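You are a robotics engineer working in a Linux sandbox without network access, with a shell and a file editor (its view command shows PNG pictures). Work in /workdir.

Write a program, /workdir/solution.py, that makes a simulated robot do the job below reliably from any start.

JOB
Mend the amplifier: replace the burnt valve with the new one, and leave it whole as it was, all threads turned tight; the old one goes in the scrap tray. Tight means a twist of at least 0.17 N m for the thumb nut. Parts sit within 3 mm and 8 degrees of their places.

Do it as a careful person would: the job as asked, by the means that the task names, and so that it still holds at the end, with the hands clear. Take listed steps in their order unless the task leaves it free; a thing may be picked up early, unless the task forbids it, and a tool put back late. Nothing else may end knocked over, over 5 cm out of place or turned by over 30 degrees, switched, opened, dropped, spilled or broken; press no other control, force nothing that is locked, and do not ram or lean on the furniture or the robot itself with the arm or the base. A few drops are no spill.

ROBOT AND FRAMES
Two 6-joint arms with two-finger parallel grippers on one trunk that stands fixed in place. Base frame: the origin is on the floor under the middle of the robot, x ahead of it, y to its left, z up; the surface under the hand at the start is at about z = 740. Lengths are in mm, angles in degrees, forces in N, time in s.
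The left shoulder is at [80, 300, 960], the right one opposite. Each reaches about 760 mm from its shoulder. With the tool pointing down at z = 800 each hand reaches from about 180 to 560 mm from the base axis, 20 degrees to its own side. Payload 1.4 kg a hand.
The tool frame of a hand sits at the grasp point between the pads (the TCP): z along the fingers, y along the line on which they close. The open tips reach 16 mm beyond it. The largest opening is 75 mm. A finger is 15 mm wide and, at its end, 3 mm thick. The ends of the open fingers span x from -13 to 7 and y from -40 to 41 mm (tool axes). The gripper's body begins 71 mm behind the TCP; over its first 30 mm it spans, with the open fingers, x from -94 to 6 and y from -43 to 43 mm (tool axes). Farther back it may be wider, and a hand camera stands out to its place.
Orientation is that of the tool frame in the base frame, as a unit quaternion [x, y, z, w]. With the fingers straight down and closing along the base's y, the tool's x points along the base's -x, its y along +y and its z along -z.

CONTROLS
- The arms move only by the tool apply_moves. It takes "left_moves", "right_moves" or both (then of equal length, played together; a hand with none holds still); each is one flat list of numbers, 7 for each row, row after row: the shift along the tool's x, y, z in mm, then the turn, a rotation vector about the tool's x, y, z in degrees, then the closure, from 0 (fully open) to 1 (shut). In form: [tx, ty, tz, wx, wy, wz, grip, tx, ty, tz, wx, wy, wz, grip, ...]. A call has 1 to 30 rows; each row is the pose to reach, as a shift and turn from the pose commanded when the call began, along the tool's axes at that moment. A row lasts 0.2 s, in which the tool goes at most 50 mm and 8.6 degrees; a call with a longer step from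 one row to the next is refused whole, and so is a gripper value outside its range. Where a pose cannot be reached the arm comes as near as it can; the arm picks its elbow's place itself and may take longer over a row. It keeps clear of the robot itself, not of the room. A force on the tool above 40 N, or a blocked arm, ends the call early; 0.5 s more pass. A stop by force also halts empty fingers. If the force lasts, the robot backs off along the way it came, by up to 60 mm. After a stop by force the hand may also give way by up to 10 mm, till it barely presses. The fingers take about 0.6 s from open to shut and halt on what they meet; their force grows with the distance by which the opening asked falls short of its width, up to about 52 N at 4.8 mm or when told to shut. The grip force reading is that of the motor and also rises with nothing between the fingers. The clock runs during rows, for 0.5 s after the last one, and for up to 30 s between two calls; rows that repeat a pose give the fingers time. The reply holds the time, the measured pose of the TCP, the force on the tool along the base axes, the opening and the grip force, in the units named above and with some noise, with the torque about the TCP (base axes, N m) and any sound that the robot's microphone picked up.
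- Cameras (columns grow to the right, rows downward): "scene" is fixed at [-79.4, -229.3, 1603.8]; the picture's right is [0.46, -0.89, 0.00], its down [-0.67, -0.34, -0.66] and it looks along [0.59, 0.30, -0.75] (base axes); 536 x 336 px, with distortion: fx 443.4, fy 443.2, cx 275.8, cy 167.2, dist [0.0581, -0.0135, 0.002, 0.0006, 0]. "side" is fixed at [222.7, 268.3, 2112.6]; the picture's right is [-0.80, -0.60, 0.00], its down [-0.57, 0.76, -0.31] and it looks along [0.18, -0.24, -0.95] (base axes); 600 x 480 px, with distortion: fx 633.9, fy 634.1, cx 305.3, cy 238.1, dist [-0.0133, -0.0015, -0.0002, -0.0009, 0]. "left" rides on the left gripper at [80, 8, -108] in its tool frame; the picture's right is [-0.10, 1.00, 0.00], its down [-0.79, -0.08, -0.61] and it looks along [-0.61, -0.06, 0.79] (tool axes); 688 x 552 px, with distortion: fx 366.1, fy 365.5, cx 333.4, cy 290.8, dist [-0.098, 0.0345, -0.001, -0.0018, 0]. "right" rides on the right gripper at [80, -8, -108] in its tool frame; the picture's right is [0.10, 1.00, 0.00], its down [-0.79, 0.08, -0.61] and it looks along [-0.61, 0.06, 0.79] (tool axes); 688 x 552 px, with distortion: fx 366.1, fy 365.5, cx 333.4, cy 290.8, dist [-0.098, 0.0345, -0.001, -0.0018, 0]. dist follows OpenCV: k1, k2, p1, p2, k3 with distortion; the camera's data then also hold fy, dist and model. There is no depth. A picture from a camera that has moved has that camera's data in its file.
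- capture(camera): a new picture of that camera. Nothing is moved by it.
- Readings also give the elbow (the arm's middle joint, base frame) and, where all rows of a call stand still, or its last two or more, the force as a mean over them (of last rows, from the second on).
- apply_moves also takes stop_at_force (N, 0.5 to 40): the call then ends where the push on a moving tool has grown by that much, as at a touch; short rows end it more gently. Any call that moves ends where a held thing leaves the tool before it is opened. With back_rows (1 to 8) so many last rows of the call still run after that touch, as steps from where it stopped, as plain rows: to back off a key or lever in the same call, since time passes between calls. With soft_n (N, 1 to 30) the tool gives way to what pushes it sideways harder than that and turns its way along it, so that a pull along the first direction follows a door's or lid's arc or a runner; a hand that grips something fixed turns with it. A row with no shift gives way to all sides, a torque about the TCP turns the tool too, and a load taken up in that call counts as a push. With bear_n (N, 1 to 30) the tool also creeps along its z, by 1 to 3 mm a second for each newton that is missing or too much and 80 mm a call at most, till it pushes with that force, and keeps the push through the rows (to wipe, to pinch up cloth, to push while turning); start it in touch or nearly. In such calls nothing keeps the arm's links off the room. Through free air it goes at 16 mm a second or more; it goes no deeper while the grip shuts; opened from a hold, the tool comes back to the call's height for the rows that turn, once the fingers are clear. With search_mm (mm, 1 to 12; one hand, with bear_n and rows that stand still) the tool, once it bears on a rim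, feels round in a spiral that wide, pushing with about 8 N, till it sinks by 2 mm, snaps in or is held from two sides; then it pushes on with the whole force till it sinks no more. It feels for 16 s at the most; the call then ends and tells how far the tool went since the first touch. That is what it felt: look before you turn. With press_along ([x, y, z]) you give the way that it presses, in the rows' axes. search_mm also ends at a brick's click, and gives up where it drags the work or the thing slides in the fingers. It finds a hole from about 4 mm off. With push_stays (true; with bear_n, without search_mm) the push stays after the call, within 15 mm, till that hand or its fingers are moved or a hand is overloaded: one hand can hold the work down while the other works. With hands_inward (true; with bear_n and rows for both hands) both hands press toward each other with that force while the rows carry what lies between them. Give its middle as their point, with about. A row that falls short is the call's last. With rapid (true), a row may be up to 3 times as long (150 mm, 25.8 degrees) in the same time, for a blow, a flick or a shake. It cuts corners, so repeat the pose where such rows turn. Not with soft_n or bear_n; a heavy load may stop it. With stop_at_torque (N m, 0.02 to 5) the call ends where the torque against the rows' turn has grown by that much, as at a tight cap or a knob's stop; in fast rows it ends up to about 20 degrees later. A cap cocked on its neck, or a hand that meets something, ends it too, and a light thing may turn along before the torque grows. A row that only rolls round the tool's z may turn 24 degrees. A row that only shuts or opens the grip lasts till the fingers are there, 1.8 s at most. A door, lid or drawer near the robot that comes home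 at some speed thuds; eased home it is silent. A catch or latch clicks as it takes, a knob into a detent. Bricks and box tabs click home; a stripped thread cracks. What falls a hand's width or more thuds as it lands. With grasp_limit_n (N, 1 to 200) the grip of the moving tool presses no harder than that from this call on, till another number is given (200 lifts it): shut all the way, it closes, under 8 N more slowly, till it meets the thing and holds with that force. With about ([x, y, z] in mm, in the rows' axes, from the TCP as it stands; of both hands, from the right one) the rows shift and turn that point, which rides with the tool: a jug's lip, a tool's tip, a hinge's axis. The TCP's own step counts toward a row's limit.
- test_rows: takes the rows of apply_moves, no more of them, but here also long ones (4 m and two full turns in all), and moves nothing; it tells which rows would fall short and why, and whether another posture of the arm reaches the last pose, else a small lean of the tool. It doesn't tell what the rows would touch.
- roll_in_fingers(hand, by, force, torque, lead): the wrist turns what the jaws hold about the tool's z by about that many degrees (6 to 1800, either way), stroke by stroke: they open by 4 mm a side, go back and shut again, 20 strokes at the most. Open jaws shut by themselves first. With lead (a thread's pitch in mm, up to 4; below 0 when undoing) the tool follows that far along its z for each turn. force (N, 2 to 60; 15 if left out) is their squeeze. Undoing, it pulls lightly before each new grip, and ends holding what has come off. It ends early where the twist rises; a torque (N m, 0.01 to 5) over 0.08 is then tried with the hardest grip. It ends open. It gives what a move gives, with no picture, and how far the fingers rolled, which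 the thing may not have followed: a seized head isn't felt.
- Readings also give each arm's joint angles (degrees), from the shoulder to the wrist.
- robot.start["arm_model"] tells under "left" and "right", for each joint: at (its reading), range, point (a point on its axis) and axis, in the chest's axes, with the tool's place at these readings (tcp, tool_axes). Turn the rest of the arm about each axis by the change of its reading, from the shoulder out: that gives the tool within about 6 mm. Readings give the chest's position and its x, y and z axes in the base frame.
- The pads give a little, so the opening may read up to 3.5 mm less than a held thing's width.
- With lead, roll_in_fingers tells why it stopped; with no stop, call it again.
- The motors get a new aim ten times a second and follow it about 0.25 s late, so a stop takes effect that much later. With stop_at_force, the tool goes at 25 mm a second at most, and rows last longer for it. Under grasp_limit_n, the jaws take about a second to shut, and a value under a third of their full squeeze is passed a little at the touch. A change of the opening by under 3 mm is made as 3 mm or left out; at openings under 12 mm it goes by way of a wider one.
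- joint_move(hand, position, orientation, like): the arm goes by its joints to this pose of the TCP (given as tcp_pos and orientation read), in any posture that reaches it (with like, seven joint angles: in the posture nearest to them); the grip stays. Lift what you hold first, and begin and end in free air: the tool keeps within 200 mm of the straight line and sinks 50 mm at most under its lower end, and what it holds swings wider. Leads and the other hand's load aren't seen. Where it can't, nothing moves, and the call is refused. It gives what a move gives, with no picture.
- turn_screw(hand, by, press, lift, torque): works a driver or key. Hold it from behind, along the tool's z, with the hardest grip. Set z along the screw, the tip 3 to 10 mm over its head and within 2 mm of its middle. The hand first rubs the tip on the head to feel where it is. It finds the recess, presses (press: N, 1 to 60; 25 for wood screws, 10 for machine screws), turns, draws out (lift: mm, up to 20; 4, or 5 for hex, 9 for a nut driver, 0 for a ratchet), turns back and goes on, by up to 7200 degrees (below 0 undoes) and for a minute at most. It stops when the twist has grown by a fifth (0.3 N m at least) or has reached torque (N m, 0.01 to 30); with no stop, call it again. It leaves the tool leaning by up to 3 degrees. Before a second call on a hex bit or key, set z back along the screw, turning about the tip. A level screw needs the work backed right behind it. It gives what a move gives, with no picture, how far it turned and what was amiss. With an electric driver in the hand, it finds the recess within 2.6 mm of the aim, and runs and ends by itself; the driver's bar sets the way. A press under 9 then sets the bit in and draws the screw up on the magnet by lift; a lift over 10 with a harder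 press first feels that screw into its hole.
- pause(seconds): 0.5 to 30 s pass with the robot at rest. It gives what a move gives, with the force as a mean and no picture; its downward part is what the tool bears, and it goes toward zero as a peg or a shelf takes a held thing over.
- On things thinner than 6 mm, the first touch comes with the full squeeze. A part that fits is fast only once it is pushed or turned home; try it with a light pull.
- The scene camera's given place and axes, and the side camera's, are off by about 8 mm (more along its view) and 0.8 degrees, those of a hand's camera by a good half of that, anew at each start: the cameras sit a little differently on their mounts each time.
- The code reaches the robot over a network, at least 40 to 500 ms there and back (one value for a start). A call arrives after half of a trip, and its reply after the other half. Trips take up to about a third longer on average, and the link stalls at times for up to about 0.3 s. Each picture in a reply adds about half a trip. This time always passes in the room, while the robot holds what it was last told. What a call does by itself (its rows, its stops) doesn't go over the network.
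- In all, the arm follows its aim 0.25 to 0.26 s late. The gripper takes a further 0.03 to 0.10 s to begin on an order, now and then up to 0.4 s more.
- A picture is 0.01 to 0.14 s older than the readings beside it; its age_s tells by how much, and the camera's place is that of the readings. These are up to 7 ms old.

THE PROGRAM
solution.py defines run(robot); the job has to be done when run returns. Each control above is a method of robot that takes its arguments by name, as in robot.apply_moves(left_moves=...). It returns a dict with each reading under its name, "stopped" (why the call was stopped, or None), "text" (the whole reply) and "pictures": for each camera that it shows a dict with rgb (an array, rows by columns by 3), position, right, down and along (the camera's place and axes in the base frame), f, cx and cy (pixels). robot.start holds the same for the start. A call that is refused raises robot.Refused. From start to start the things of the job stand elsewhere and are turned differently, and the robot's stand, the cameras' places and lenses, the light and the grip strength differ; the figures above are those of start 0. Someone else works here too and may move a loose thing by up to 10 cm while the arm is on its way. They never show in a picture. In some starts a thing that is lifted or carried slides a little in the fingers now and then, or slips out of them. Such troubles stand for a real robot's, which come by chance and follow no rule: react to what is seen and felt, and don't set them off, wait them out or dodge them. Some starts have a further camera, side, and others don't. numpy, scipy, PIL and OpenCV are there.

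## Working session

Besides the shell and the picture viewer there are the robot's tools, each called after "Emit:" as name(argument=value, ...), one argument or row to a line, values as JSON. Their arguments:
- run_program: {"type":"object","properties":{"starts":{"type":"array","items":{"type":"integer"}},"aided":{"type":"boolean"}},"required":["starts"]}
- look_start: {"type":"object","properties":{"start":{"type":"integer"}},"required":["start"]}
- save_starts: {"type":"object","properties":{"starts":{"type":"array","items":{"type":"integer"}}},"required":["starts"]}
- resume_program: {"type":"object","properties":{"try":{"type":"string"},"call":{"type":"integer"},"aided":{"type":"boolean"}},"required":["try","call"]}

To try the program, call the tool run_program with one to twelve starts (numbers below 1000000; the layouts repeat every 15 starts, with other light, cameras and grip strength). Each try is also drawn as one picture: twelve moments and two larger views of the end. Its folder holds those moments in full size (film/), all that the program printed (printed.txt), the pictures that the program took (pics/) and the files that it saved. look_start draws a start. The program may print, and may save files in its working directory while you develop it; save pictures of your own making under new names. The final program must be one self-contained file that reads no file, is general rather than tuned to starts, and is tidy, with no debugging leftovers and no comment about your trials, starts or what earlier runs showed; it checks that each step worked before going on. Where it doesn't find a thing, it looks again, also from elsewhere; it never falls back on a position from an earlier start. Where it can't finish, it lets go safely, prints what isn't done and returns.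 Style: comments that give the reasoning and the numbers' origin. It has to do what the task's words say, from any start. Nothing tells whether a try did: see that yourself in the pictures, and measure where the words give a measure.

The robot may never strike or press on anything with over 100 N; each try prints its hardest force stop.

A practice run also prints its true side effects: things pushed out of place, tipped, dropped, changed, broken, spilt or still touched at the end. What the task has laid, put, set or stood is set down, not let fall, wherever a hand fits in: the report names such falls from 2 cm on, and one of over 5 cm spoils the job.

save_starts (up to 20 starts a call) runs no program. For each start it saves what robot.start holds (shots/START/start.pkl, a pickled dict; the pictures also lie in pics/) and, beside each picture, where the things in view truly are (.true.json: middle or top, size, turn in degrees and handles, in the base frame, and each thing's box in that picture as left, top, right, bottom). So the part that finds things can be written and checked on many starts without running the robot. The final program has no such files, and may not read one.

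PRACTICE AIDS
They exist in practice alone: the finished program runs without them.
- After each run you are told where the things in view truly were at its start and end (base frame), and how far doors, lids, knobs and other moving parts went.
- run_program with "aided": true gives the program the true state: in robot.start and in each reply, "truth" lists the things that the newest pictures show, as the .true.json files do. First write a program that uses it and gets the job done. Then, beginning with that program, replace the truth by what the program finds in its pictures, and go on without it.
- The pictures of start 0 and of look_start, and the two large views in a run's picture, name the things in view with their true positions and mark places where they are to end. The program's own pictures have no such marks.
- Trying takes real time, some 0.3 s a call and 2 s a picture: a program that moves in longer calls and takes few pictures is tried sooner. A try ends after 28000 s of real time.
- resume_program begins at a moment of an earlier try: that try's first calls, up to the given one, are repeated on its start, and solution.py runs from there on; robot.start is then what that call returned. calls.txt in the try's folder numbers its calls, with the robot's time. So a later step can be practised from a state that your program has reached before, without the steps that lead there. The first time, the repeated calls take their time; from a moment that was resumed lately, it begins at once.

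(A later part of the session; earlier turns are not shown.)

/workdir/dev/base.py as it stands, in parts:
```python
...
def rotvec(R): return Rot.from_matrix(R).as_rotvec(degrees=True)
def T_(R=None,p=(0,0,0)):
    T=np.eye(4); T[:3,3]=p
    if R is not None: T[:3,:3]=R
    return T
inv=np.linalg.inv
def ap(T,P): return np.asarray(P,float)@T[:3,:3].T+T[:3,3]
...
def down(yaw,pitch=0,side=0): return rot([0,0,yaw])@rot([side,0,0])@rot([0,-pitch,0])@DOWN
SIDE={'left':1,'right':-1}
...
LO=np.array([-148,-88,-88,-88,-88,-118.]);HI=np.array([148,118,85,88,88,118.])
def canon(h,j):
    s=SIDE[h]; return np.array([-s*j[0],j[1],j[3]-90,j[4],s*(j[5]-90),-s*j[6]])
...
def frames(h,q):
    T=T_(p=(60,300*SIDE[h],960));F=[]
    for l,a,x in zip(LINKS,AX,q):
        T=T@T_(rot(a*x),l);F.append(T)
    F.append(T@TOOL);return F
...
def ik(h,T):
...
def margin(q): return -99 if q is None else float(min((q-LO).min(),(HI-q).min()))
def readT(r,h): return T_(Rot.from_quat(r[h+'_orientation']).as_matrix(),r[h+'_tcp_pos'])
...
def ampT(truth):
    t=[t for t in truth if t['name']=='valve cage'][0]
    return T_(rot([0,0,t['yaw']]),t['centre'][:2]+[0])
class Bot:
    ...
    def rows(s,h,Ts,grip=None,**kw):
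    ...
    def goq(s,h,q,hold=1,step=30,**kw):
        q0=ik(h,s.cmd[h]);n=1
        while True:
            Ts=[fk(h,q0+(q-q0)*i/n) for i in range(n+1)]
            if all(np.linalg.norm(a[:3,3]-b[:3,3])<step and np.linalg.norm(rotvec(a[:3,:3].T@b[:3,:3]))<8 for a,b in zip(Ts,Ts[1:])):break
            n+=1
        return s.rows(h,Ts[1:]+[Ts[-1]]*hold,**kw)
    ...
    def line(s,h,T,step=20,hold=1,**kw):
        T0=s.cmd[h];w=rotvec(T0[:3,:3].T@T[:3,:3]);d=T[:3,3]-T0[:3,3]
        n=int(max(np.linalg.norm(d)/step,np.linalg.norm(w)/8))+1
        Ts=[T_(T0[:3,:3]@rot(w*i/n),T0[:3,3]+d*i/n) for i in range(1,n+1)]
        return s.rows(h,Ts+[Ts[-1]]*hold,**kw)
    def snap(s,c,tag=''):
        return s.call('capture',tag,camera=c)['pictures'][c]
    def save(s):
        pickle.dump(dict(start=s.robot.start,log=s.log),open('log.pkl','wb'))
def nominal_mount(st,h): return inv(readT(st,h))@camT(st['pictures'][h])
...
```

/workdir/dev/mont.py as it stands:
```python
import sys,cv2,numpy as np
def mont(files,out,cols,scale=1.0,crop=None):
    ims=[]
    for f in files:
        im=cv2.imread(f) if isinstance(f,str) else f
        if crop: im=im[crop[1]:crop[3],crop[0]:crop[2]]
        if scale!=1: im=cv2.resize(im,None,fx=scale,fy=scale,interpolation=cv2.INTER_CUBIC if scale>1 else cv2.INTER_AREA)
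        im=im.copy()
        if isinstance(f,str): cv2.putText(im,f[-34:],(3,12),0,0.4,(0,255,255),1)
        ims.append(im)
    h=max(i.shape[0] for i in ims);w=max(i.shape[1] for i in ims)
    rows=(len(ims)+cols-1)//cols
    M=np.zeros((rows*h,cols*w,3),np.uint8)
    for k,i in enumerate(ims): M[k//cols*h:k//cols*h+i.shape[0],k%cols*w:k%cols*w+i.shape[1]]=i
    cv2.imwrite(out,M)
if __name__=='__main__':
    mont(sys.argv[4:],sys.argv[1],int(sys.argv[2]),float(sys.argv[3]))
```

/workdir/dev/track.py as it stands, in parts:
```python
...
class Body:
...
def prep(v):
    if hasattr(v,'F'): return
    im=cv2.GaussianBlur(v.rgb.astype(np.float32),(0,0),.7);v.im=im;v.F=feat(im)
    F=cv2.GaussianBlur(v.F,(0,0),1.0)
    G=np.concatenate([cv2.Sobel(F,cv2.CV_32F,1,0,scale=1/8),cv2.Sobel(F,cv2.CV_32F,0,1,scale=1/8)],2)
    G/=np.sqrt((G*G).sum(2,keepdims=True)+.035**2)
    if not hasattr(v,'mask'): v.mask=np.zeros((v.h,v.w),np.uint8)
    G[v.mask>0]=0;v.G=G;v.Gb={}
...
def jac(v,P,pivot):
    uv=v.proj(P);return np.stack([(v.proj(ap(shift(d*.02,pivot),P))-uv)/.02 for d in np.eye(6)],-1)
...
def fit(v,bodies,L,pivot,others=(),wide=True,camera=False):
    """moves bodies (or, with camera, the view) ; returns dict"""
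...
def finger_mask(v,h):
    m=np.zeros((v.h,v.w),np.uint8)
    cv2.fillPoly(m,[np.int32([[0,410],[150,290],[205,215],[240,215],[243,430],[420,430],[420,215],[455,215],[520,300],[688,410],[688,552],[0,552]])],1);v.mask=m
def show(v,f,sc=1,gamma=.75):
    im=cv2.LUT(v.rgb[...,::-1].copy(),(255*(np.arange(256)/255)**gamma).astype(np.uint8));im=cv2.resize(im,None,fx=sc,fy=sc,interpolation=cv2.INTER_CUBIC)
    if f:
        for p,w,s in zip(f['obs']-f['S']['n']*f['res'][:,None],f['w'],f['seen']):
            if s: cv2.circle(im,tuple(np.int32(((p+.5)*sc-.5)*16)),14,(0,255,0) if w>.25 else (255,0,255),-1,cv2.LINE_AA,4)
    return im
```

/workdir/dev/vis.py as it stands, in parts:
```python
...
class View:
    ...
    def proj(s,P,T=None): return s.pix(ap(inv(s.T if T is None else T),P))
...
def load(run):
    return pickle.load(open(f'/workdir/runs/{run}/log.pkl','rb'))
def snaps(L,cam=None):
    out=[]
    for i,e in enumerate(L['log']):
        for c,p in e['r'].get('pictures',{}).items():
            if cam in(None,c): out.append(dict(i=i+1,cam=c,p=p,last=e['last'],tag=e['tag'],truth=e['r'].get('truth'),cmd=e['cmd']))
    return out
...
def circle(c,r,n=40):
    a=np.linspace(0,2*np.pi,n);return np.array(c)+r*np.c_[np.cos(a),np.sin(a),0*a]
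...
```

View /workdir/v/a.png

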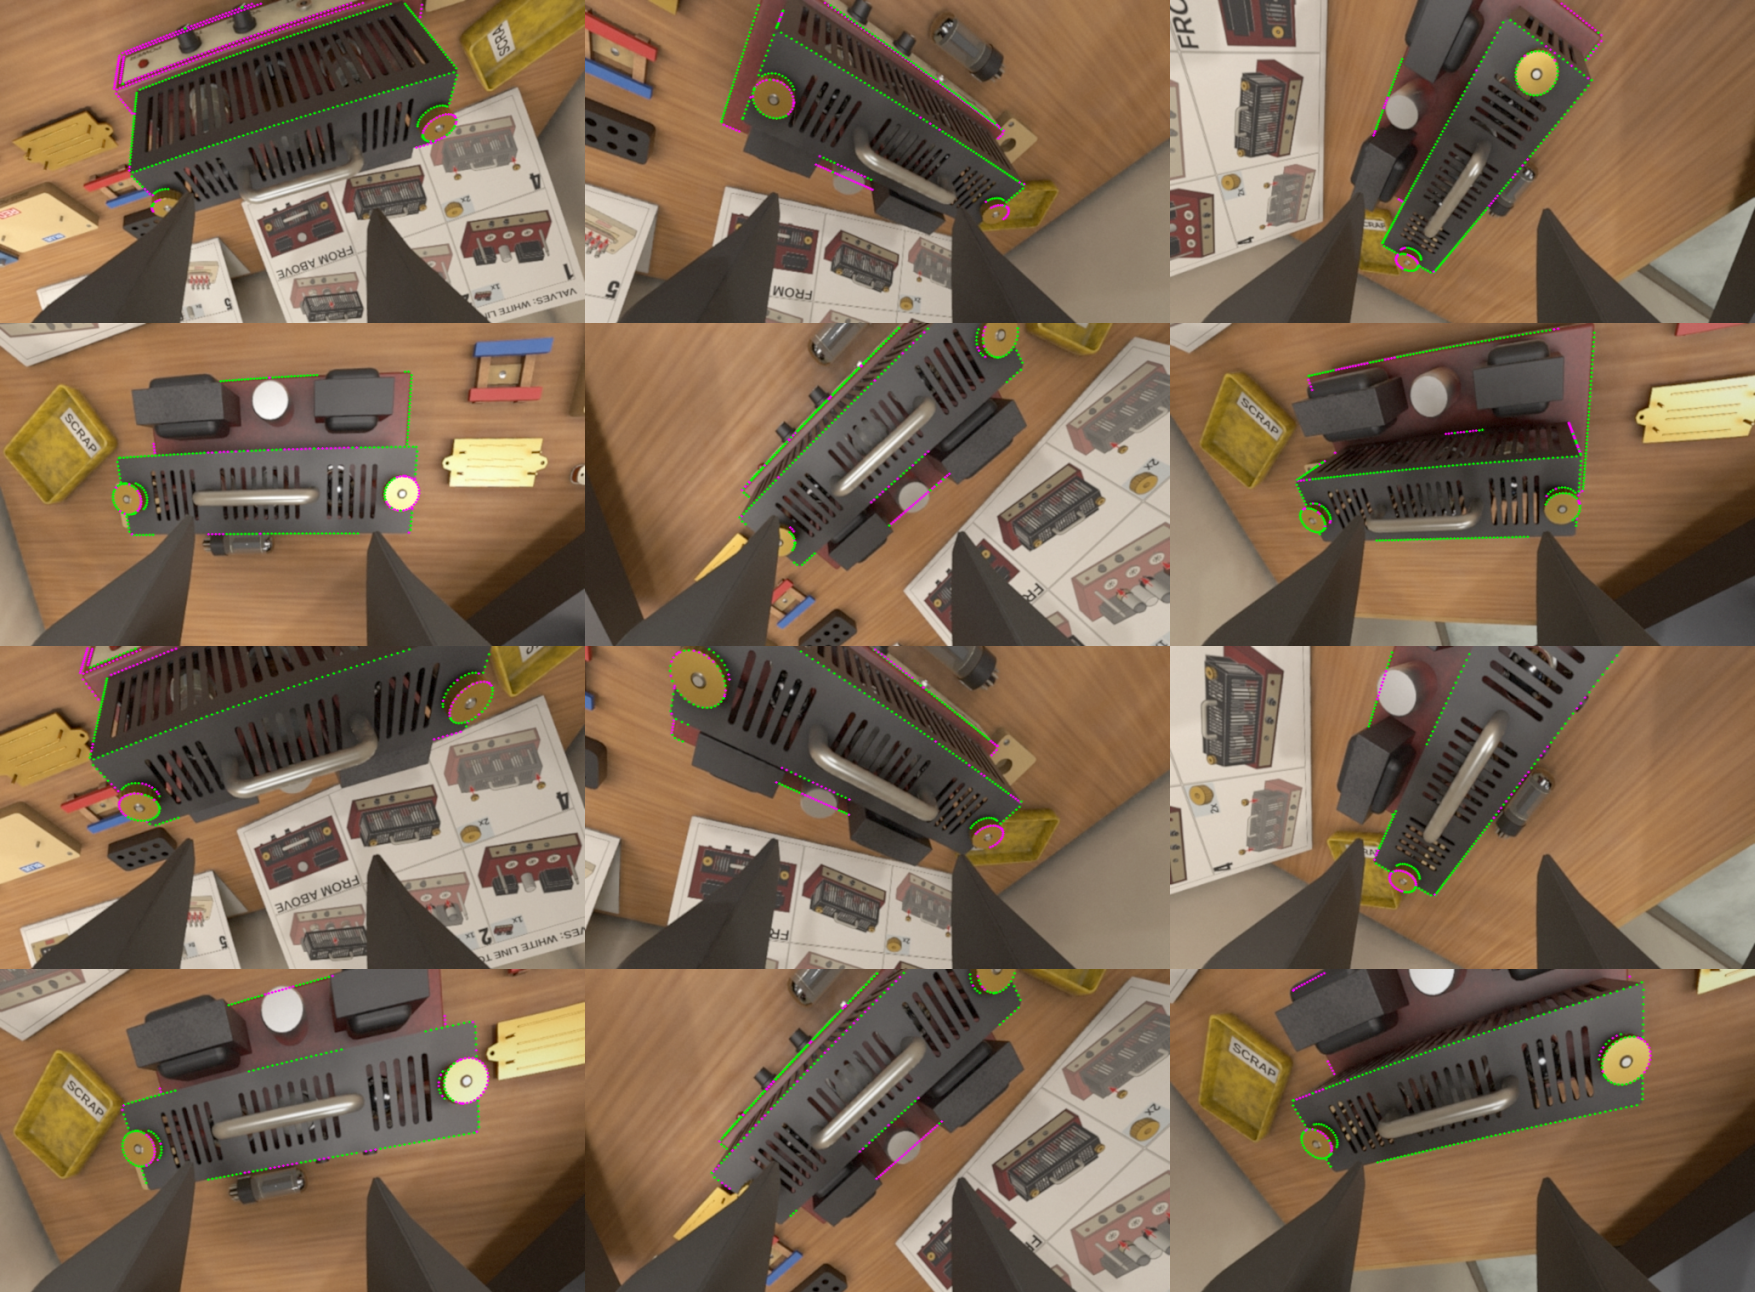

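```bash
cd /workdir
cat > dev/ortho.py <<'E'
from track import *
def ortho(v,A,o,ux,uy,xr,yr,sc=3,gamma=.7,grid=10):
    xs=np.arange(xr[0],xr[1],1/sc);ys=np.arange(yr[1],yr[0],-1/sc)
    P=np.array(o,float)+xs[None,:,None]*np.array(ux)+ys[:,None,None]*np.array(uy)
    q=v.proj(ap(A,P.reshape(-1,3))).reshape(len(ys),len(xs),2).astype(np.float32)
    im=cv2.remap(v.rgb[...,::-1].copy(),q[...,0],q[...,1],cv2.INTER_CUBIC)
    im=cv2.LUT(im,(255*(np.arange(256)/255)**gamma).astype(np.uint8))
    for x in range(int(np.ceil(xr[0]/grid))*grid,int(xr[1]),grid):
        for y in range(int(np.ceil(yr[0]/grid))*grid,int(yr[1]),grid):
            cv2.circle(im,(round((x-xr[0])*sc),round((yr[1]-y)*sc)),1,(255,255,0),-1)
        if x%(2*grid)==0: cv2.putText(im,str(x),(round((x-xr[0])*sc)-10,10),0,.35,(0,255,0),1)
    for y in range(int(np.ceil(yr[0]/grid))*grid,int(yr[1]),grid): cv2.putText(im,str(y),(0,round((yr[1]-y)*sc)+4),0,.35,(0,255,0),1)
    return im
def sweep(vs,A,box,zs):
    """multi-view colour agreement of a horizontal patch against height"""
    xs,ys=np.meshgrid(np.arange(box[0],box[1],1.),np.arange(box[2],box[3],1.));o=[]
    for z in zs:
        P=ap(A,np.c_[xs.ravel(),ys.ravel(),np.full(xs.size,z)]);I=[]
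        for v in vs:
            prep(v);q=v.proj(P).reshape(*xs.shape,2).astype(np.float32);g=np.linalg.norm(cv2.remap(v.G,q[...,0],q[...,1],1)[...,:],axis=2) if 0 else cv2.remap(np.linalg.norm(v.G,axis=2),q[...,0],q[...,1],1)
            I.append(g-g.mean())
        o.append((np.mean(I,0)**2).mean())
    return zs[int(np.argmax(o))]
E
cat > dev/t3.py <<'E'
from ortho import *
L=load('003_start0');A=ampT(L['start']['truth']);Ts=pickle.load(open('poses3.pkl','rb'))
V=[View(s['p'],T) for s,T in zip(snaps(L),Ts)]
zs=np.arange(800,900,1.);vs=[V[i] for i in(2,3,4,5,8,9,10)]
za=sweep(vs,A,(-120,-30,40,100),zs);zb=sweep(vs,A,(30,120,40,100),zs);zc=sweep(vs,A,(-25,25,45,100),zs);print(za,zb,zc)
ims=[ortho(V[9],A,(0,0,890),(1,0,0),(0,1,0),(-135,135),(-36,36),5),ortho(V[0],A,(0,-38,0),(1,0,0),(0,0,1),(-135,135),(735,800),5),
 np.hstack([ortho(V[3],A,(0,0,z),(1,0,0),(0,1,0),x,(35,105),5) for z,x in((za,(-135,-25)),(zc,(-25,25)),(zb,(25,135)))])]
cv2.imwrite('/workdir/v/a.png',np.vstack(ims))
E
cd dev; python3 t3.py
```

```text
857.0 847.0 845.0
```

View /workdir/v/a.png

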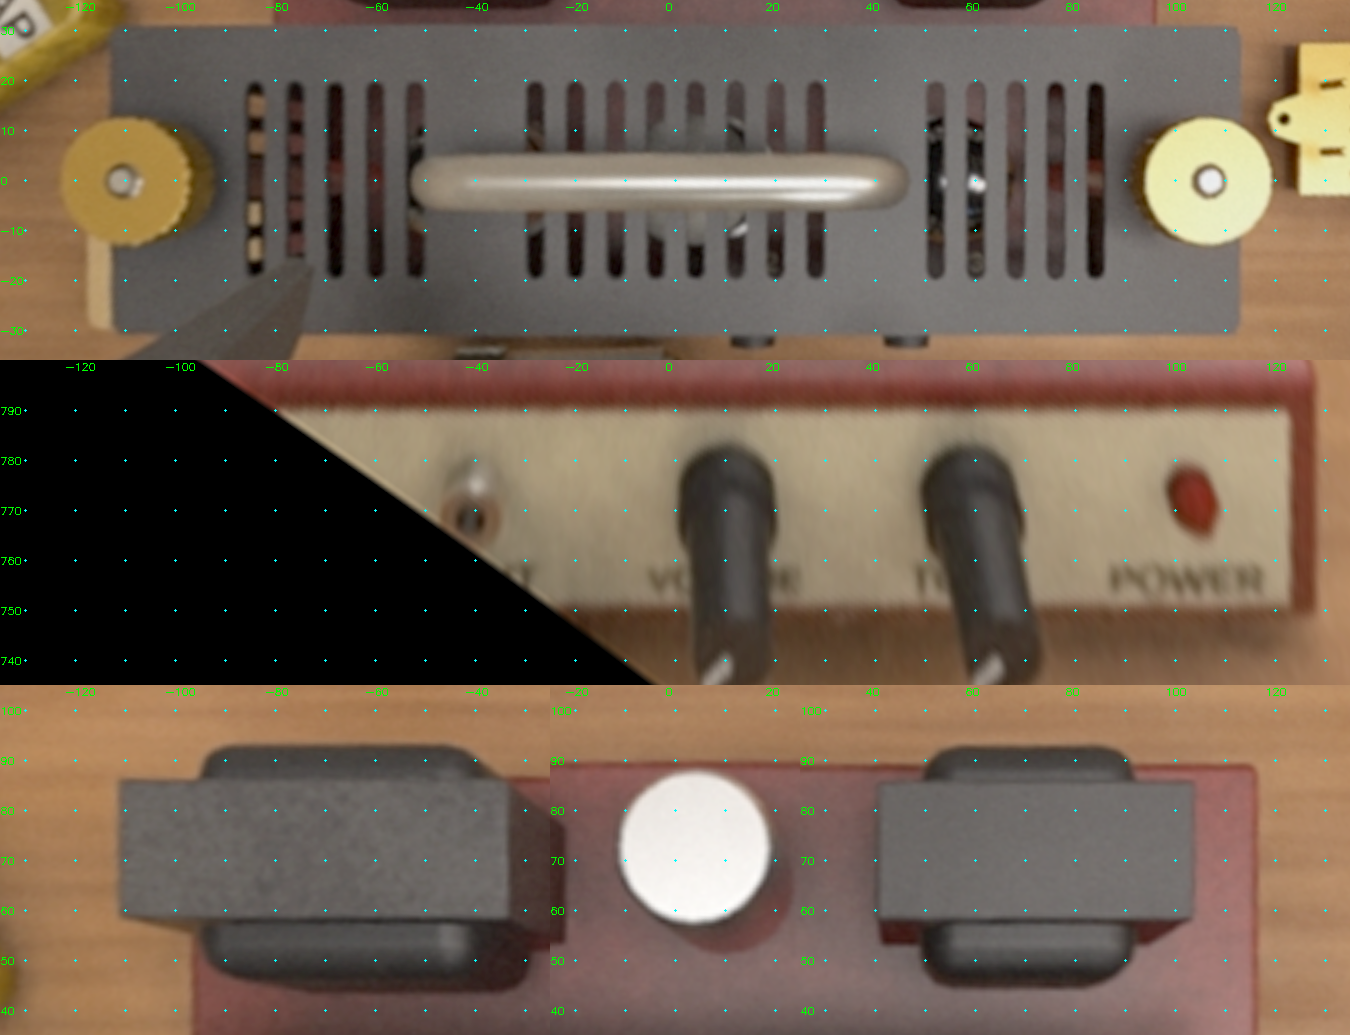

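```bash
cd /workdir; cat > dev/ba.py <<'E'
from track import *
from scipy.optimize import least_squares
def dPdg(body,P,I):
    """derivative of body-frame sample points by their solid's numbers"""
    out=np.zeros((len(P),3,6))
    for i,(p,k) in enumerate(zip(P,I)):
        kind,m,g,*o=body.solids[k]
        if kind=='box':
            for j in range(6):
                if abs(p[j//2]-g[j])<1e-4: out[i,j//2,j]=1
        else:
            out[i,0,0]=out[i,1,1]=1;out[i,:2,2]=(p[:2]-g[:2])/g[2]
            for j in(3,4):
                if abs(p[2]-g[j])<1e-4: out[i,2,j]=1
    return out
def ba(views,makers,par,sig,iters=3,L=np.diag([6,6,6,3,3,3.]),verbose=True):
    """views: list of (View, fn(par)->(bodies,others))"""
    names=[k for k in par if k in sig];x0=np.array([par[k] for k in names],float);par=dict(par)
    for it in range(iters):
        Hs=np.diag([1/sig[k]**2 for k in names]);gs=Hs@(x0-[par[k] for k in names]);fs=[]
        for v,mk in zip(views,makers):
            bodies,others=mk(par);piv=v.T[:3,3]+v.T[:3,2]*100
            f=fit(v,bodies,L,piv,others,wide=False,camera=True);v.T=inv(f['M'])@v.T;fs.append(f);S=f['S']
            J=jac(v,S['P'],piv);Jp=np.einsum('pi,pik->pk',S['n'],J);Jg=np.zeros((len(Jp),len(names)))
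            alt=[mk({**par,k:par[k]+.001})[0] for k in names]
            for bi,b in enumerate(bodies):
                sel=S['B']==bi;Pl=ap(inv(b.T),S['P'][sel]);d=dPdg(b,Pl,S['I'][sel])
                for j,ab in enumerate(alt):
                    a=ab[bi];dg=np.array([np.pad((np.array(x[2],float)-y[2])/.001,(0,6-len(x[2]))) for x,y in zip(a.solids,b.solids)])
                    dP=np.einsum('pij,pj->pi',d,dg[S['I'][sel]])@b.T[:3,:3].T+(ap(a.T,Pl)-ap(b.T,Pl))/.001
                    Jg[sel,j]=(Jp[sel,:3]*dP).sum(1)
            w=f['w']/2;A_=(Jp.T*w)@Jp+np.eye(6)*.01;B=(Jp.T*w)@Jg
            Hs+=(Jg.T*w)@Jg-B.T@np.linalg.solve(A_,B);gs+=(Jg.T*w)@f['res']-B.T@np.linalg.solve(A_,(Jp.T*w)@f['res'])
        dx=np.linalg.solve(Hs,gs)*1.3
        for k,d in zip(names,dx): par[k]+=d
    if verbose:
        print('frac',np.round([f['frac'] for f in fs],2));print({k:(round(float(par[k]),2),round(float(s),2)) for k,s in zip(names,np.sqrt(np.diag(inv(Hs))))})
    return par,fs
E
cat > dev/t4.py <<'E'
from ba import *
from mont import mont
L=load('003_start0');A=ampT(L['start']['truth']);Ts=pickle.load(open('poses3.pkl','rb'))
V=[View(s['p'],T) for s,T in zip(snaps(L),Ts)]
for v in V: finger_mask(v,'right')
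par=dict(cx=130,cy0=-38,cy1=102,cz0=748,cz1=796,px=124,pz0=751,pz1=791,gx=113,gy=31,gz=890,nx=101,nr=11.7,nz0=895,nz1=904,sw=1.8,gox=0,goy=0,
  a0=-111,a1=-33,ty0=58,ty1=86,az=857,b0=41,b1=103,bz=847,kx=4,ky=72,kr=15,kz=845)
def mk(p):
    g=type('P',(),p)
    return [Body([('box','red',(-g.cx,g.cx,g.cy0,g.cy1,g.cz0,g.cz1)),('box','cream',(-g.px,g.px,g.cy0-.3,g.cy0,g.pz0,g.pz1)),
 ('cyl','brass',(-g.nx,0,g.nr,g.nz0,g.nz1)),('cyl','brass',(g.nx,0,g.nr,g.nz0,g.nz1)),
 ('box','dark',(g.a0,g.a1,g.ty0,g.ty1,796,g.az)),('box','dark',(g.b0,g.b1,g.ty0,g.ty1,796,g.bz)),('cyl','steel',(g.kx,g.ky,g.kr,796,g.kz)),
 ('box','dark',(-102,-42,46,98,796,850),'hide'),('box','dark',(48,96,46,98,796,840),'hide'),('box','dark',(0,20,-53,-38,765,785),'hide'),('box','dark',(48,68,-53,-38,765,785),'hide')],A),
 Body([('box','dark',(-g.gx,g.gx,-g.gy,g.gy,796,g.gz)),('box','dark',(-45,45,-6,6,890,924),'hide')]+[('box','slot',(s*x-g.sw,s*x+g.sw,-19,19,g.gz,g.gz+.1)) for s in(-1,1) for x in(4,12,20,28,52,60,68,76,84)],A@T_(p=(g.gox,g.goy,0)))],[]
sig={k:2 for k in par};
for k in('gx','gz','cx'): sig[k]=.1
par,fs=ba(V,[mk]*len(V),par,sig,6)
pickle.dump([v.T for v in V],open('poses3b.pkl','wb'))
for s,v in zip(snaps(L),V):
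    T=readT(s['last'],'right');D=v.T@inv(v.T0);print(canon('right',s['last']['right_joint angles']),ap(D,T[:3,3])-T[:3,3],rotvec(D[:3,:3]))
mont([show(V[i],fs[i],1.3)[:480] for i in(0,1,5,9)],'/workdir/v/a.png',2)
E
cd dev; python3 t4.py
```

```text
frac [0.54 0.53 0.55 0.61 0.65 0.49 0.57 0.56 0.58 0.66 0.58 0.58 0.61]
{'cx': (129.99, 0.09), 'cy0': (-38.49, 0.23), 'cy1': (101.39, 0.3), 'cz0': (748.59, 1.61), 'cz1': (793.77, 0.33), 'px': (122.29, 0.41), 'pz0': (751.62, 0.73), 'pz1': (790.83, 0.48), 'gx': (113.0, 0.06), 'gy': (31.02, 0.03), 'gz': (889.98, 0.1), 'nx': (101.02, 0.08), 'nr': (11.85, 0.04), 'nz0': (895.43, 0.2), 'nz1': (903.62, 0.16), 'sw': (1.82, 0.02), 'gox': (-0.06, 0.06), 'goy': (0.03, 0.07), 'a0': (-110.99, 0.27), 'a1': (-33.35, 0.18), 'ty0': (58.13, 0.17), 'ty1': (85.67, 0.23), 'az': (857.39, 0.36), 'b0': (40.41, 0.17), 'b1': (103.95, 0.17), 'bz': (845.53, 0.38), 'kx': (3.91, 0.12), 'ky': (71.87, 0.17), 'kr': (14.68, 0.06), 'kz': (846.11, 0.34)}
[ 34.3   5.    6.7  66.  -23.7  98.4] [  9.94 -20.33  -8.69] [-2.58  1.83  0.12]
[14.7  4.8  2.5 65.8 -0.3 33.2] [12.   -6.04 -9.97] [-1.8   2.18  0.06]
[ 23.    4.9   2.3  65.9  -4.1 -46. ] [  5.47   4.22 -11.14] [-1.55  2.1  -0.06]
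[ 35.    5.    7.1  66.2 -16.5 -92.9] [ -1.27  -0.94 -14.96] [-1.88  1.94  0.01]
[  7.6   6.    1.6  70.5   6.7 100.1] [  1.34 -12.56 -15.21] [-1.56  2.55  0.52]
[  14.9    5.2    2.7   69.     6.6 -104.6] [ -5.98   5.5  -13.91] [-1.34  2.41 -0.08]
[ 25.1   5.2   6.4  62.4 -21.6  88.8] [  8.41 -19.13  -8.46] [-2.18  2.17  0.07]
[15.2 14.2 -5.2 63.7 -0.4 33.8] [11.93 -6.16 -9.73] [-1.79  2.22  0.08]
[ 28.8  14.3  -4.5  63.8  -5.5 -40.4] [  6.39   3.07 -11.05] [-1.89  2.03 -0.04]
[ 38.9  14.5   2.6  64.3 -17.4 -78.3] [  0.28  -0.78 -15.08] [-2.19  1.78 -0.01]
[ 6.8  6.6  6.1 64.   6.8 99.4] [  1.84 -12.45 -15.49] [-1.48  2.58  0.52]
[ 25.8   9.9   0.9  66.5   3.5 -84.7] [ -3.32   3.73 -12.55] [-1.73  2.09 -0.09]
[  26.4   17.8  -10.    79.7    2.1 -107.6] [ -7.65  -0.07 -11.26] [-1.64  1.98 -0.04]
```

View /workdir/v/a.png

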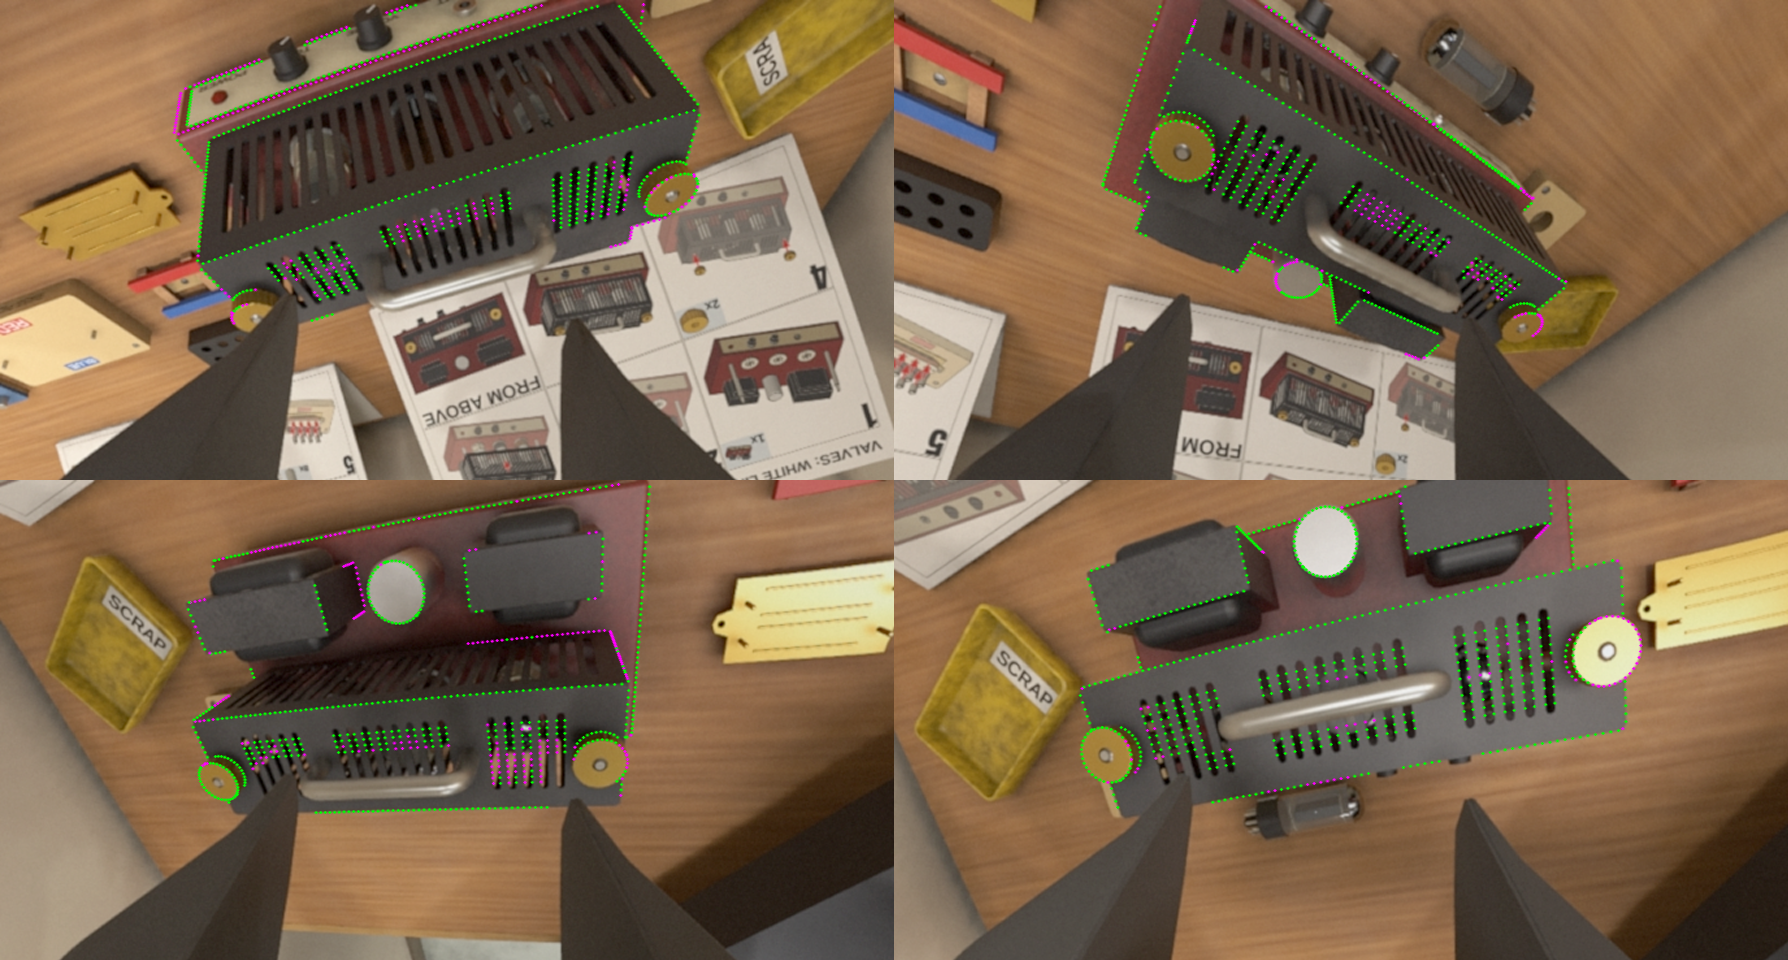

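```bash
cd /workdir
cat > dev/col.py <<'E'
from base import *
# spheres: frame index (6=tool), centre, radius
SPH=[(6,(-3,s*38,8),9) for s in(-1,1)]+[(6,(-12,s*42,-22),16) for s in(-1,1)]+[(6,(-30,s*45,-50),26) for s in(-1,1)]+\
    [(6,(x,y,-86),22) for x in(-76,-44,-12) for y in(-40,0,40)]+[(6,(-44,0,-130),38),(6,(-44,0,-170),45),(6,(80,0,-108),24),(6,(40,0,-118),18),(6,(-84,0,-166),40),(3,(0,0,0),45),(3,(37,0,30),40)]+[(2,(x,0,60),38) for x in(60,120,180)]+[(2,(0,0,0),50)]
SF=np.array([s[0] for s in SPH]);SC=np.array([s[1] for s in SPH],float);SR=np.array([s[2] for s in SPH],float)
def spheres(h,q):
    F=np.array(frames(h,q))[SF];return np.einsum('nij,nj->ni',F[:,:3,:3],SC)+F[:,:3,3]
def boxdist(P,T,g):
    p=ap(inv(T),P);g=np.array(g,float).reshape(3,2);d=np.maximum(g[:,0]-p,p-g[:,1]);return np.linalg.norm(np.maximum(d,0),axis=1)+np.minimum(d.max(1),0)
def clear(h,q,obs):
    P=spheres(h,q);return min([(boxdist(P,T,g)-SR).min() for T,g in obs]+[(P[:,2]-SR).min()-740])
def path_clear(h,a,b,obs):
    n=int(np.abs(a-b).max()/4)+2
    return min(clear(h,a+(b-a)*t,obs) for t in np.linspace(0,1,n)[1:])
E
cat > solution.py <<'E'
import sys; sys.path.insert(0,'/workdir/dev')
from col import *
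def run(robot):
    b=Bot(robot)
    try: main(b,robot)
    finally: b.save()
def main(b,robot):
    A=ampT(robot.start['truth']);yaw=rotvec(A[:3,:3])[2]
    h='right' if A[1,3]<0 else 'left';o='left' if h=='right' else 'right'
    M=nominal_mount(robot.start,h)
    obs=[(A,(-135,135,-55,105,740,860)),(A,(-115,115,-32,32,740,925)),(A,(-400,700,230,600,740,1020)),(A,(-600,-390,-900,600,0,2000)),(A,(-400,600,-200,200,740,780)),(np.eye(4),(-150,150,-450,450,0,920)),(np.eye(4),(-100,60,-60,60,0,1800)),
      (np.eye(4),(0,480,*sorted((SIDE[o]*190,SIDE[o]*400)),850,1300))]
    T=b.T(h).copy();T[2,3]=985;b.line(h,T)
    q0=ik(h,T_(down(0,20),(380,300*SIDE[h]*0.7,1010)))
    b.goq(h,q0);rng=np.random.default_rng(1);n=0
    def travel(q):
        if path_clear(h,ik(h,b.cmd[h]),q,obs)<25: b.goq(h,q0)
        b.goq(h,q,hold=2)
    qs=[]
    while len(qs)<30:
        R=down(rng.uniform(-110,110),rng.uniform(-15,65),rng.uniform(-35,35));Rc=R@M[:3,:3]
        c=ap(A,(rng.uniform(-40,40),0,850))-rng.uniform(200,330)*Rc@np.array([rng.uniform(-.2,.2),rng.uniform(-.5,-.3),1])
        q=ik(h,T_(Rc,c)@inv(M))
        if margin(q)>3 and c[2]>880 and path_clear(h,q0,q,obs)>28: qs.append(q)
    for k,q in enumerate(qs):
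        travel(q);b.snap(h,'amp')
        if k%6==0:
            b.goq(h,q+np.where(q+3<HI,3,0),hold=0);b.goq(h,q,hold=2);b.snap(h,'amp+')
            b.goq(h,q-np.where(q-3>LO,3,0),hold=0);b.goq(h,q,hold=2);b.snap(h,'amp-')
    travel(q0)
    p=ap(A,(-100,-190,900)) if h=='right' else ap(A,(-250,-130,900))
    q=ik(h,T_(down(np.degrees(np.arctan2(p[1]-300*SIDE[h],p[0]-60))+(40 if h=='right' else 0),-8),p));print(q,path_clear(h,q0,q,obs))
    b.goq(h,q,hold=2)
    for g in(0,.25,.5,.75,1):
        b.rows(h,[b.cmd[h]]*2,grip=g);b.snap(h,f'finger');print(b.r[h+'_opening'])
E
```

```text
(no output)
```

Emit:
run_program(
  starts=[0,3,2],
  aided=true,
)

```text
start 0: the program crashed; ended at 131 s after 97 calls; force stops 0; side effects: none; picture: runs/004_start0/film.png
truly, at the start (base frame, mm): valve cage middle [425.0, -170.0, 860.0], turned -135.0 degrees; preamp valve middle [467.0, -128.0, 821.0], turned -135.0 degrees; new valve middle [414.0, -79.0, 755.0], turned 144.0 degrees; rectifier valve middle [383.0, -213.0, 826.0], turned -135.0 degrees; thumb nut middle [496.0, -99.0, 897.0], turned -135.0 degrees; thumb nut middle [354.0, -242.0, 897.0], turned -135.0 degrees; burnt valve middle [425.0, -170.0, 831.0], turned -135.0 degrees; amp scrap top [660.0, -9.0, 744.0], turned 168.0 degrees; amplifier chassis middle [448.0, -193.0, 822.0], turned -135.0 degrees; amplifier tone knob middle [352.0, -180.0, 775.0], turned to -135.0 degrees (shut -135.0, open 135.0); red bar magnet middle [319.0, -401.0, 752.0], turned -135.0 degrees; blue bar magnet middle [349.0, -431.0, 752.0], turned -135.0 degrees; brass base plate middle [270.0, -352.0, 760.0], turned -135.0 degrees; amplifier volume knob middle [386.0, -146.0, 775.0], turned to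 -135.0 degrees (shut -135.0, open 135.0); bass pickup cover middle [395.0, -482.0, 750.0], turned -135.0 degrees; cream bobbin middle [163.0, -441.0, 746.0], turned -135.0 degrees
truly, at the end (base frame, mm): valve cage middle [425.0, -170.0, 860.0], turned -135.0 degrees; preamp valve middle [467.0, -128.0, 821.0], turned -135.0 degrees; new valve middle [414.0, -79.0, 755.0], turned 144.0 degrees; rectifier valve middle [383.0, -213.0, 826.0], turned -135.0 degrees; thumb nut middle [496.0, -99.0, 897.0], turned -135.0 degrees; thumb nut middle [354.0, -242.0, 897.0], turned -135.0 degrees; burnt valve middle [425.0, -170.0, 831.0], turned -135.0 degrees; amp scrap top [660.0, -9.0, 744.0], turned 168.0 degrees; amplifier tone knob middle [352.0, -180.0, 775.0], turned to -135.0 degrees (shut -135.0, open 135.0); amplifier chassis middle [448.0, -193.0, 822.0], turned -135.0 degrees; amplifier volume knob middle [386.0, -146.0, 775.0], turned to -135.0 degrees (shut -135.0, open 135.0); brass base plate middle [270.0, -352.0, 760.0], turned -135.0 degrees; red bar magnet middle [319.0, -401.0, 752.0], turned -135.0 degrees; blue bar magnet middle [349.0, -431.0, 752.0], turned -135.0 degrees; bass pickup cover middle [395.0, -482.0, 750.0], turned -135.0 degrees; leaflet middle [709.0, -285.0, 873.0], turned -124.0 degrees
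truly, parts that move: amplifier tone knob turns from -135 (shut) to 135 (open) degrees: -135 at the start, -135 to -135 on the way, -135 at the end; amplifier volume knob turns from -135 (shut) to 135 (open) degrees: -135 at the start, -135 to -135 on the way, -135 at the end
Traceback (most recent call last):
  File "solution.py", line 5, in run
    try: main(b,robot)
         ~~~~^^^^^^^^^
  File "solution.py", line 32, in main
    q=ik(h,T_(down(np.degrees(np.arctan2(p[1]-300*SIDE[h],p[0]-60))+(40 if h=='right' else 0),-8),p));print(q,path_clear(h,q0,q,obs))
                                                                                                              ~~~~~~~~~~^^^^^^^^^^^^
  File "/workdir/dev/col.py", line 13, in path_clear
    n=int(np.abs(a-b).max()/4)+2
                 ~^~
TypeError: unsupported operand type(s) for -: 'float' and 'NoneType'

start 3: the program ran to its end; ended at 166 s after 108 calls; force stops 0; side effects: none; picture: runs/004_start3/film.png
truly, at the start (base frame, mm): valve cage middle [471.0, 130.0, 860.0], turned -90.0 degrees; preamp valve middle [471.0, 190.0, 821.0], turned -90.0 degrees; new valve middle [363.0, 336.0, 755.0], turned -65.0 degrees; rectifier valve middle [471.0, 70.0, 826.0], turned -90.0 degrees; thumb nut middle [471.0, 231.0, 897.0], turned -90.0 degrees; thumb nut middle [471.0, 29.0, 897.0], turned -90.0 degrees; burnt valve middle [471.0, 130.0, 831.0], turned -90.0 degrees; amp scrap top [587.0, 348.0, 744.0], turned -104.0 degrees; black bobbin middle [477.0, -364.0, 746.0], turned -90.0 degrees; cream bobbin middle [477.0, -246.0, 746.0], turned -90.0 degrees; amplifier volume knob middle [426.0, 120.0, 775.0], turned to -135.0 degrees (shut -135.0, open 135.0); amplifier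 chassis middle [503.0, 130.0, 822.0], turned -90.0 degrees; scrap tray middle [587.0, 348.0, 753.0], turned -104.0 degrees; brass base plate middle [490.0, -108.0, 760.0], turned -90.0 degrees; amplifier tone knob middle [426.0, 72.0, 775.0], turned to -135.0 degrees (shut -135.0, open 135.0); red bar magnet middle [559.0, -108.0, 752.0], turned -90.0 degrees
truly, at the end (base frame, mm): valve cage middle [471.0, 130.0, 860.0], turned -90.0 degrees; preamp valve middle [471.0, 190.0, 821.0], turned -90.0 degrees; new valve middle [363.0, 336.0, 755.0], turned -65.0 degrees; rectifier valve middle [471.0, 70.0, 826.0], turned -90.0 degrees; thumb nut middle [471.0, 231.0, 897.0], turned -90.0 degrees; thumb nut middle [471.0, 29.0, 897.0], turned -90.0 degrees; burnt valve middle [471.0, 130.0, 831.0], turned -90.0 degrees; amp scrap top [587.0, 348.0, 744.0], turned -104.0 degrees; cream bobbin middle [477.0, -246.0, 746.0], turned -90.0 degrees; black bobbin middle [477.0, -364.0, 746.0], turned -90.0 degrees; brass base plate middle [490.0, -108.0, 760.0], turned -90.0 degrees; red bar magnet middle [559.0, -108.0, 752.0], turned -90.0 degrees; scrap tray middle [587.0, 348.0, 753.0], turned -104.0 degrees; amplifier volume knob middle [426.0, 120.0, 775.0], turned to -135.0 degrees (shut -135.0, open 135.0); blue bar magnet middle [601.0, -108.0, 752.0], turned -90.0 degrees; amplifier chassis middle [503.0, 130.0, 822.0], turned -90.0 degrees
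truly, parts that move: amplifier volume knob turns from -135 (shut) to 135 (open) degrees: -135 at the start, -135 to -135 on the way, -135 at the end; amplifier tone knob turns from -135 (shut) to 135 (open) degrees: -135 at the start, -135 to -135 on the way, -135 at the end
[15.89 23.85  5.93 68.22 -0.   -0.  ] 48.18653263213717
75.0
55.9
37.9
19.1
0.0

start 2: the program crashed; ended at 132 s after 98 calls; force stops 0; side effects: none; picture: runs/004_start2/film.png
truly, at the start (base frame, mm): valve cage middle [460.0, -206.0, 860.0], turned -135.0 degrees; preamp valve middle [503.0, -163.0, 821.0], turned -135.0 degrees; new valve middle [447.0, -79.0, 755.0], turned 66.0 degrees; rectifier valve middle [418.0, -248.0, 826.0], turned -135.0 degrees; thumb nut middle [532.0, -134.0, 897.0], turned -135.0 degrees; thumb nut middle [389.0, -277.0, 897.0], turned -135.0 degrees; burnt valve middle [460.0, -206.0, 831.0], turned -135.0 degrees; amp scrap top [526.0, 56.0, 744.0], turned 101.0 degrees; brass base plate middle [305.0, -387.0, 760.0], turned -135.0 degrees; amplifier tone knob middle [387.0, -215.0, 775.0], turned to -135.0 degrees (shut -135.0, open 135.0); red bar magnet middle [354.0, -436.0, 752.0], turned -135.0 degrees; amplifier volume knob middle [421.0, -181.0, 775.0], turned to -135.0 degrees (shut -135.0, open 135.0); amplifier chassis middle [483.0, -228.0, 822.0], turned -135.0 degrees; blue bar magnet middle [384.0, -466.0, 752.0], turned -135.0 degrees; cream bobbin middle [199.0, -476.0, 746.0], turned -135.0 degrees; bass pickup cover middle [430.0, -518.0, 750.0], turned -135.0 degrees
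truly, at the end (base frame, mm): valve cage middle [460.0, -206.0, 860.0], turned -135.0 degrees; preamp valve middle [503.0, -163.0, 821.0], turned -135.0 degrees; new valve middle [447.0, -79.0, 755.0], turned 66.0 degrees; rectifier valve middle [418.0, -248.0, 826.0], turned -135.0 degrees; thumb nut middle [532.0, -134.0, 897.0], turned -135.0 degrees; thumb nut middle [389.0, -277.0, 897.0], turned -135.0 degrees; burnt valve middle [460.0, -206.0, 831.0], turned -135.0 degrees; amp scrap top [526.0, 56.0, 744.0], turned 101.0 degrees; amplifier tone knob middle [387.0, -215.0, 775.0], turned to -135.0 degrees (shut -135.0, open 135.0); amplifier volume knob middle [421.0, -181.0, 775.0], turned to -135.0 degrees (shut -135.0, open 135.0); amplifier chassis middle [483.0, -228.0, 822.0], turned -135.0 degrees; brass base plate middle [305.0, -387.0, 760.0], turned -135.0 degrees; red bar magnet middle [354.0, -436.0, 752.0], turned -135.0 degrees; scrap tray middle [526.0, 56.0, 753.0], turned 101.0 degrees; blue bar magnet middle [384.0, -466.0, 752.0], turned -135.0 degrees; bass pickup cover middle [430.0, -518.0, 750.0], turned -135.0 degrees
truly, parts that move: amplifier tone knob turns from -135 (shut) to 135 (open) degrees: -135 at the start, -135 to -135 on the way, -135 at the end; amplifier volume knob turns from -135 (shut) to 135 (open) degrees: -135 at the start, -135 to -135 on the way, -135 at the end
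Traceback (most recent call last):
  File "solution.py", line 5, in run
    try: main(b,robot)
         ~~~~^^^^^^^^^
  File "solution.py", line 32, in main
    q=ik(h,T_(down(np.degrees(np.arctan2(p[1]-300*SIDE[h],p[0]-60))+(40 if h=='right' else 0),-8),p));print(q,path_clear(h,q0,q,obs))
                                                                                                              ~~~~~~~~~~^^^^^^^^^^^^
  File "/workdir/dev/col.py", line 13, in path_clear
    n=int(np.abs(a-b).max()/4)+2
                 ~^~
TypeError: unsupported operand type(s) for -: 'float' and 'NoneType'
```

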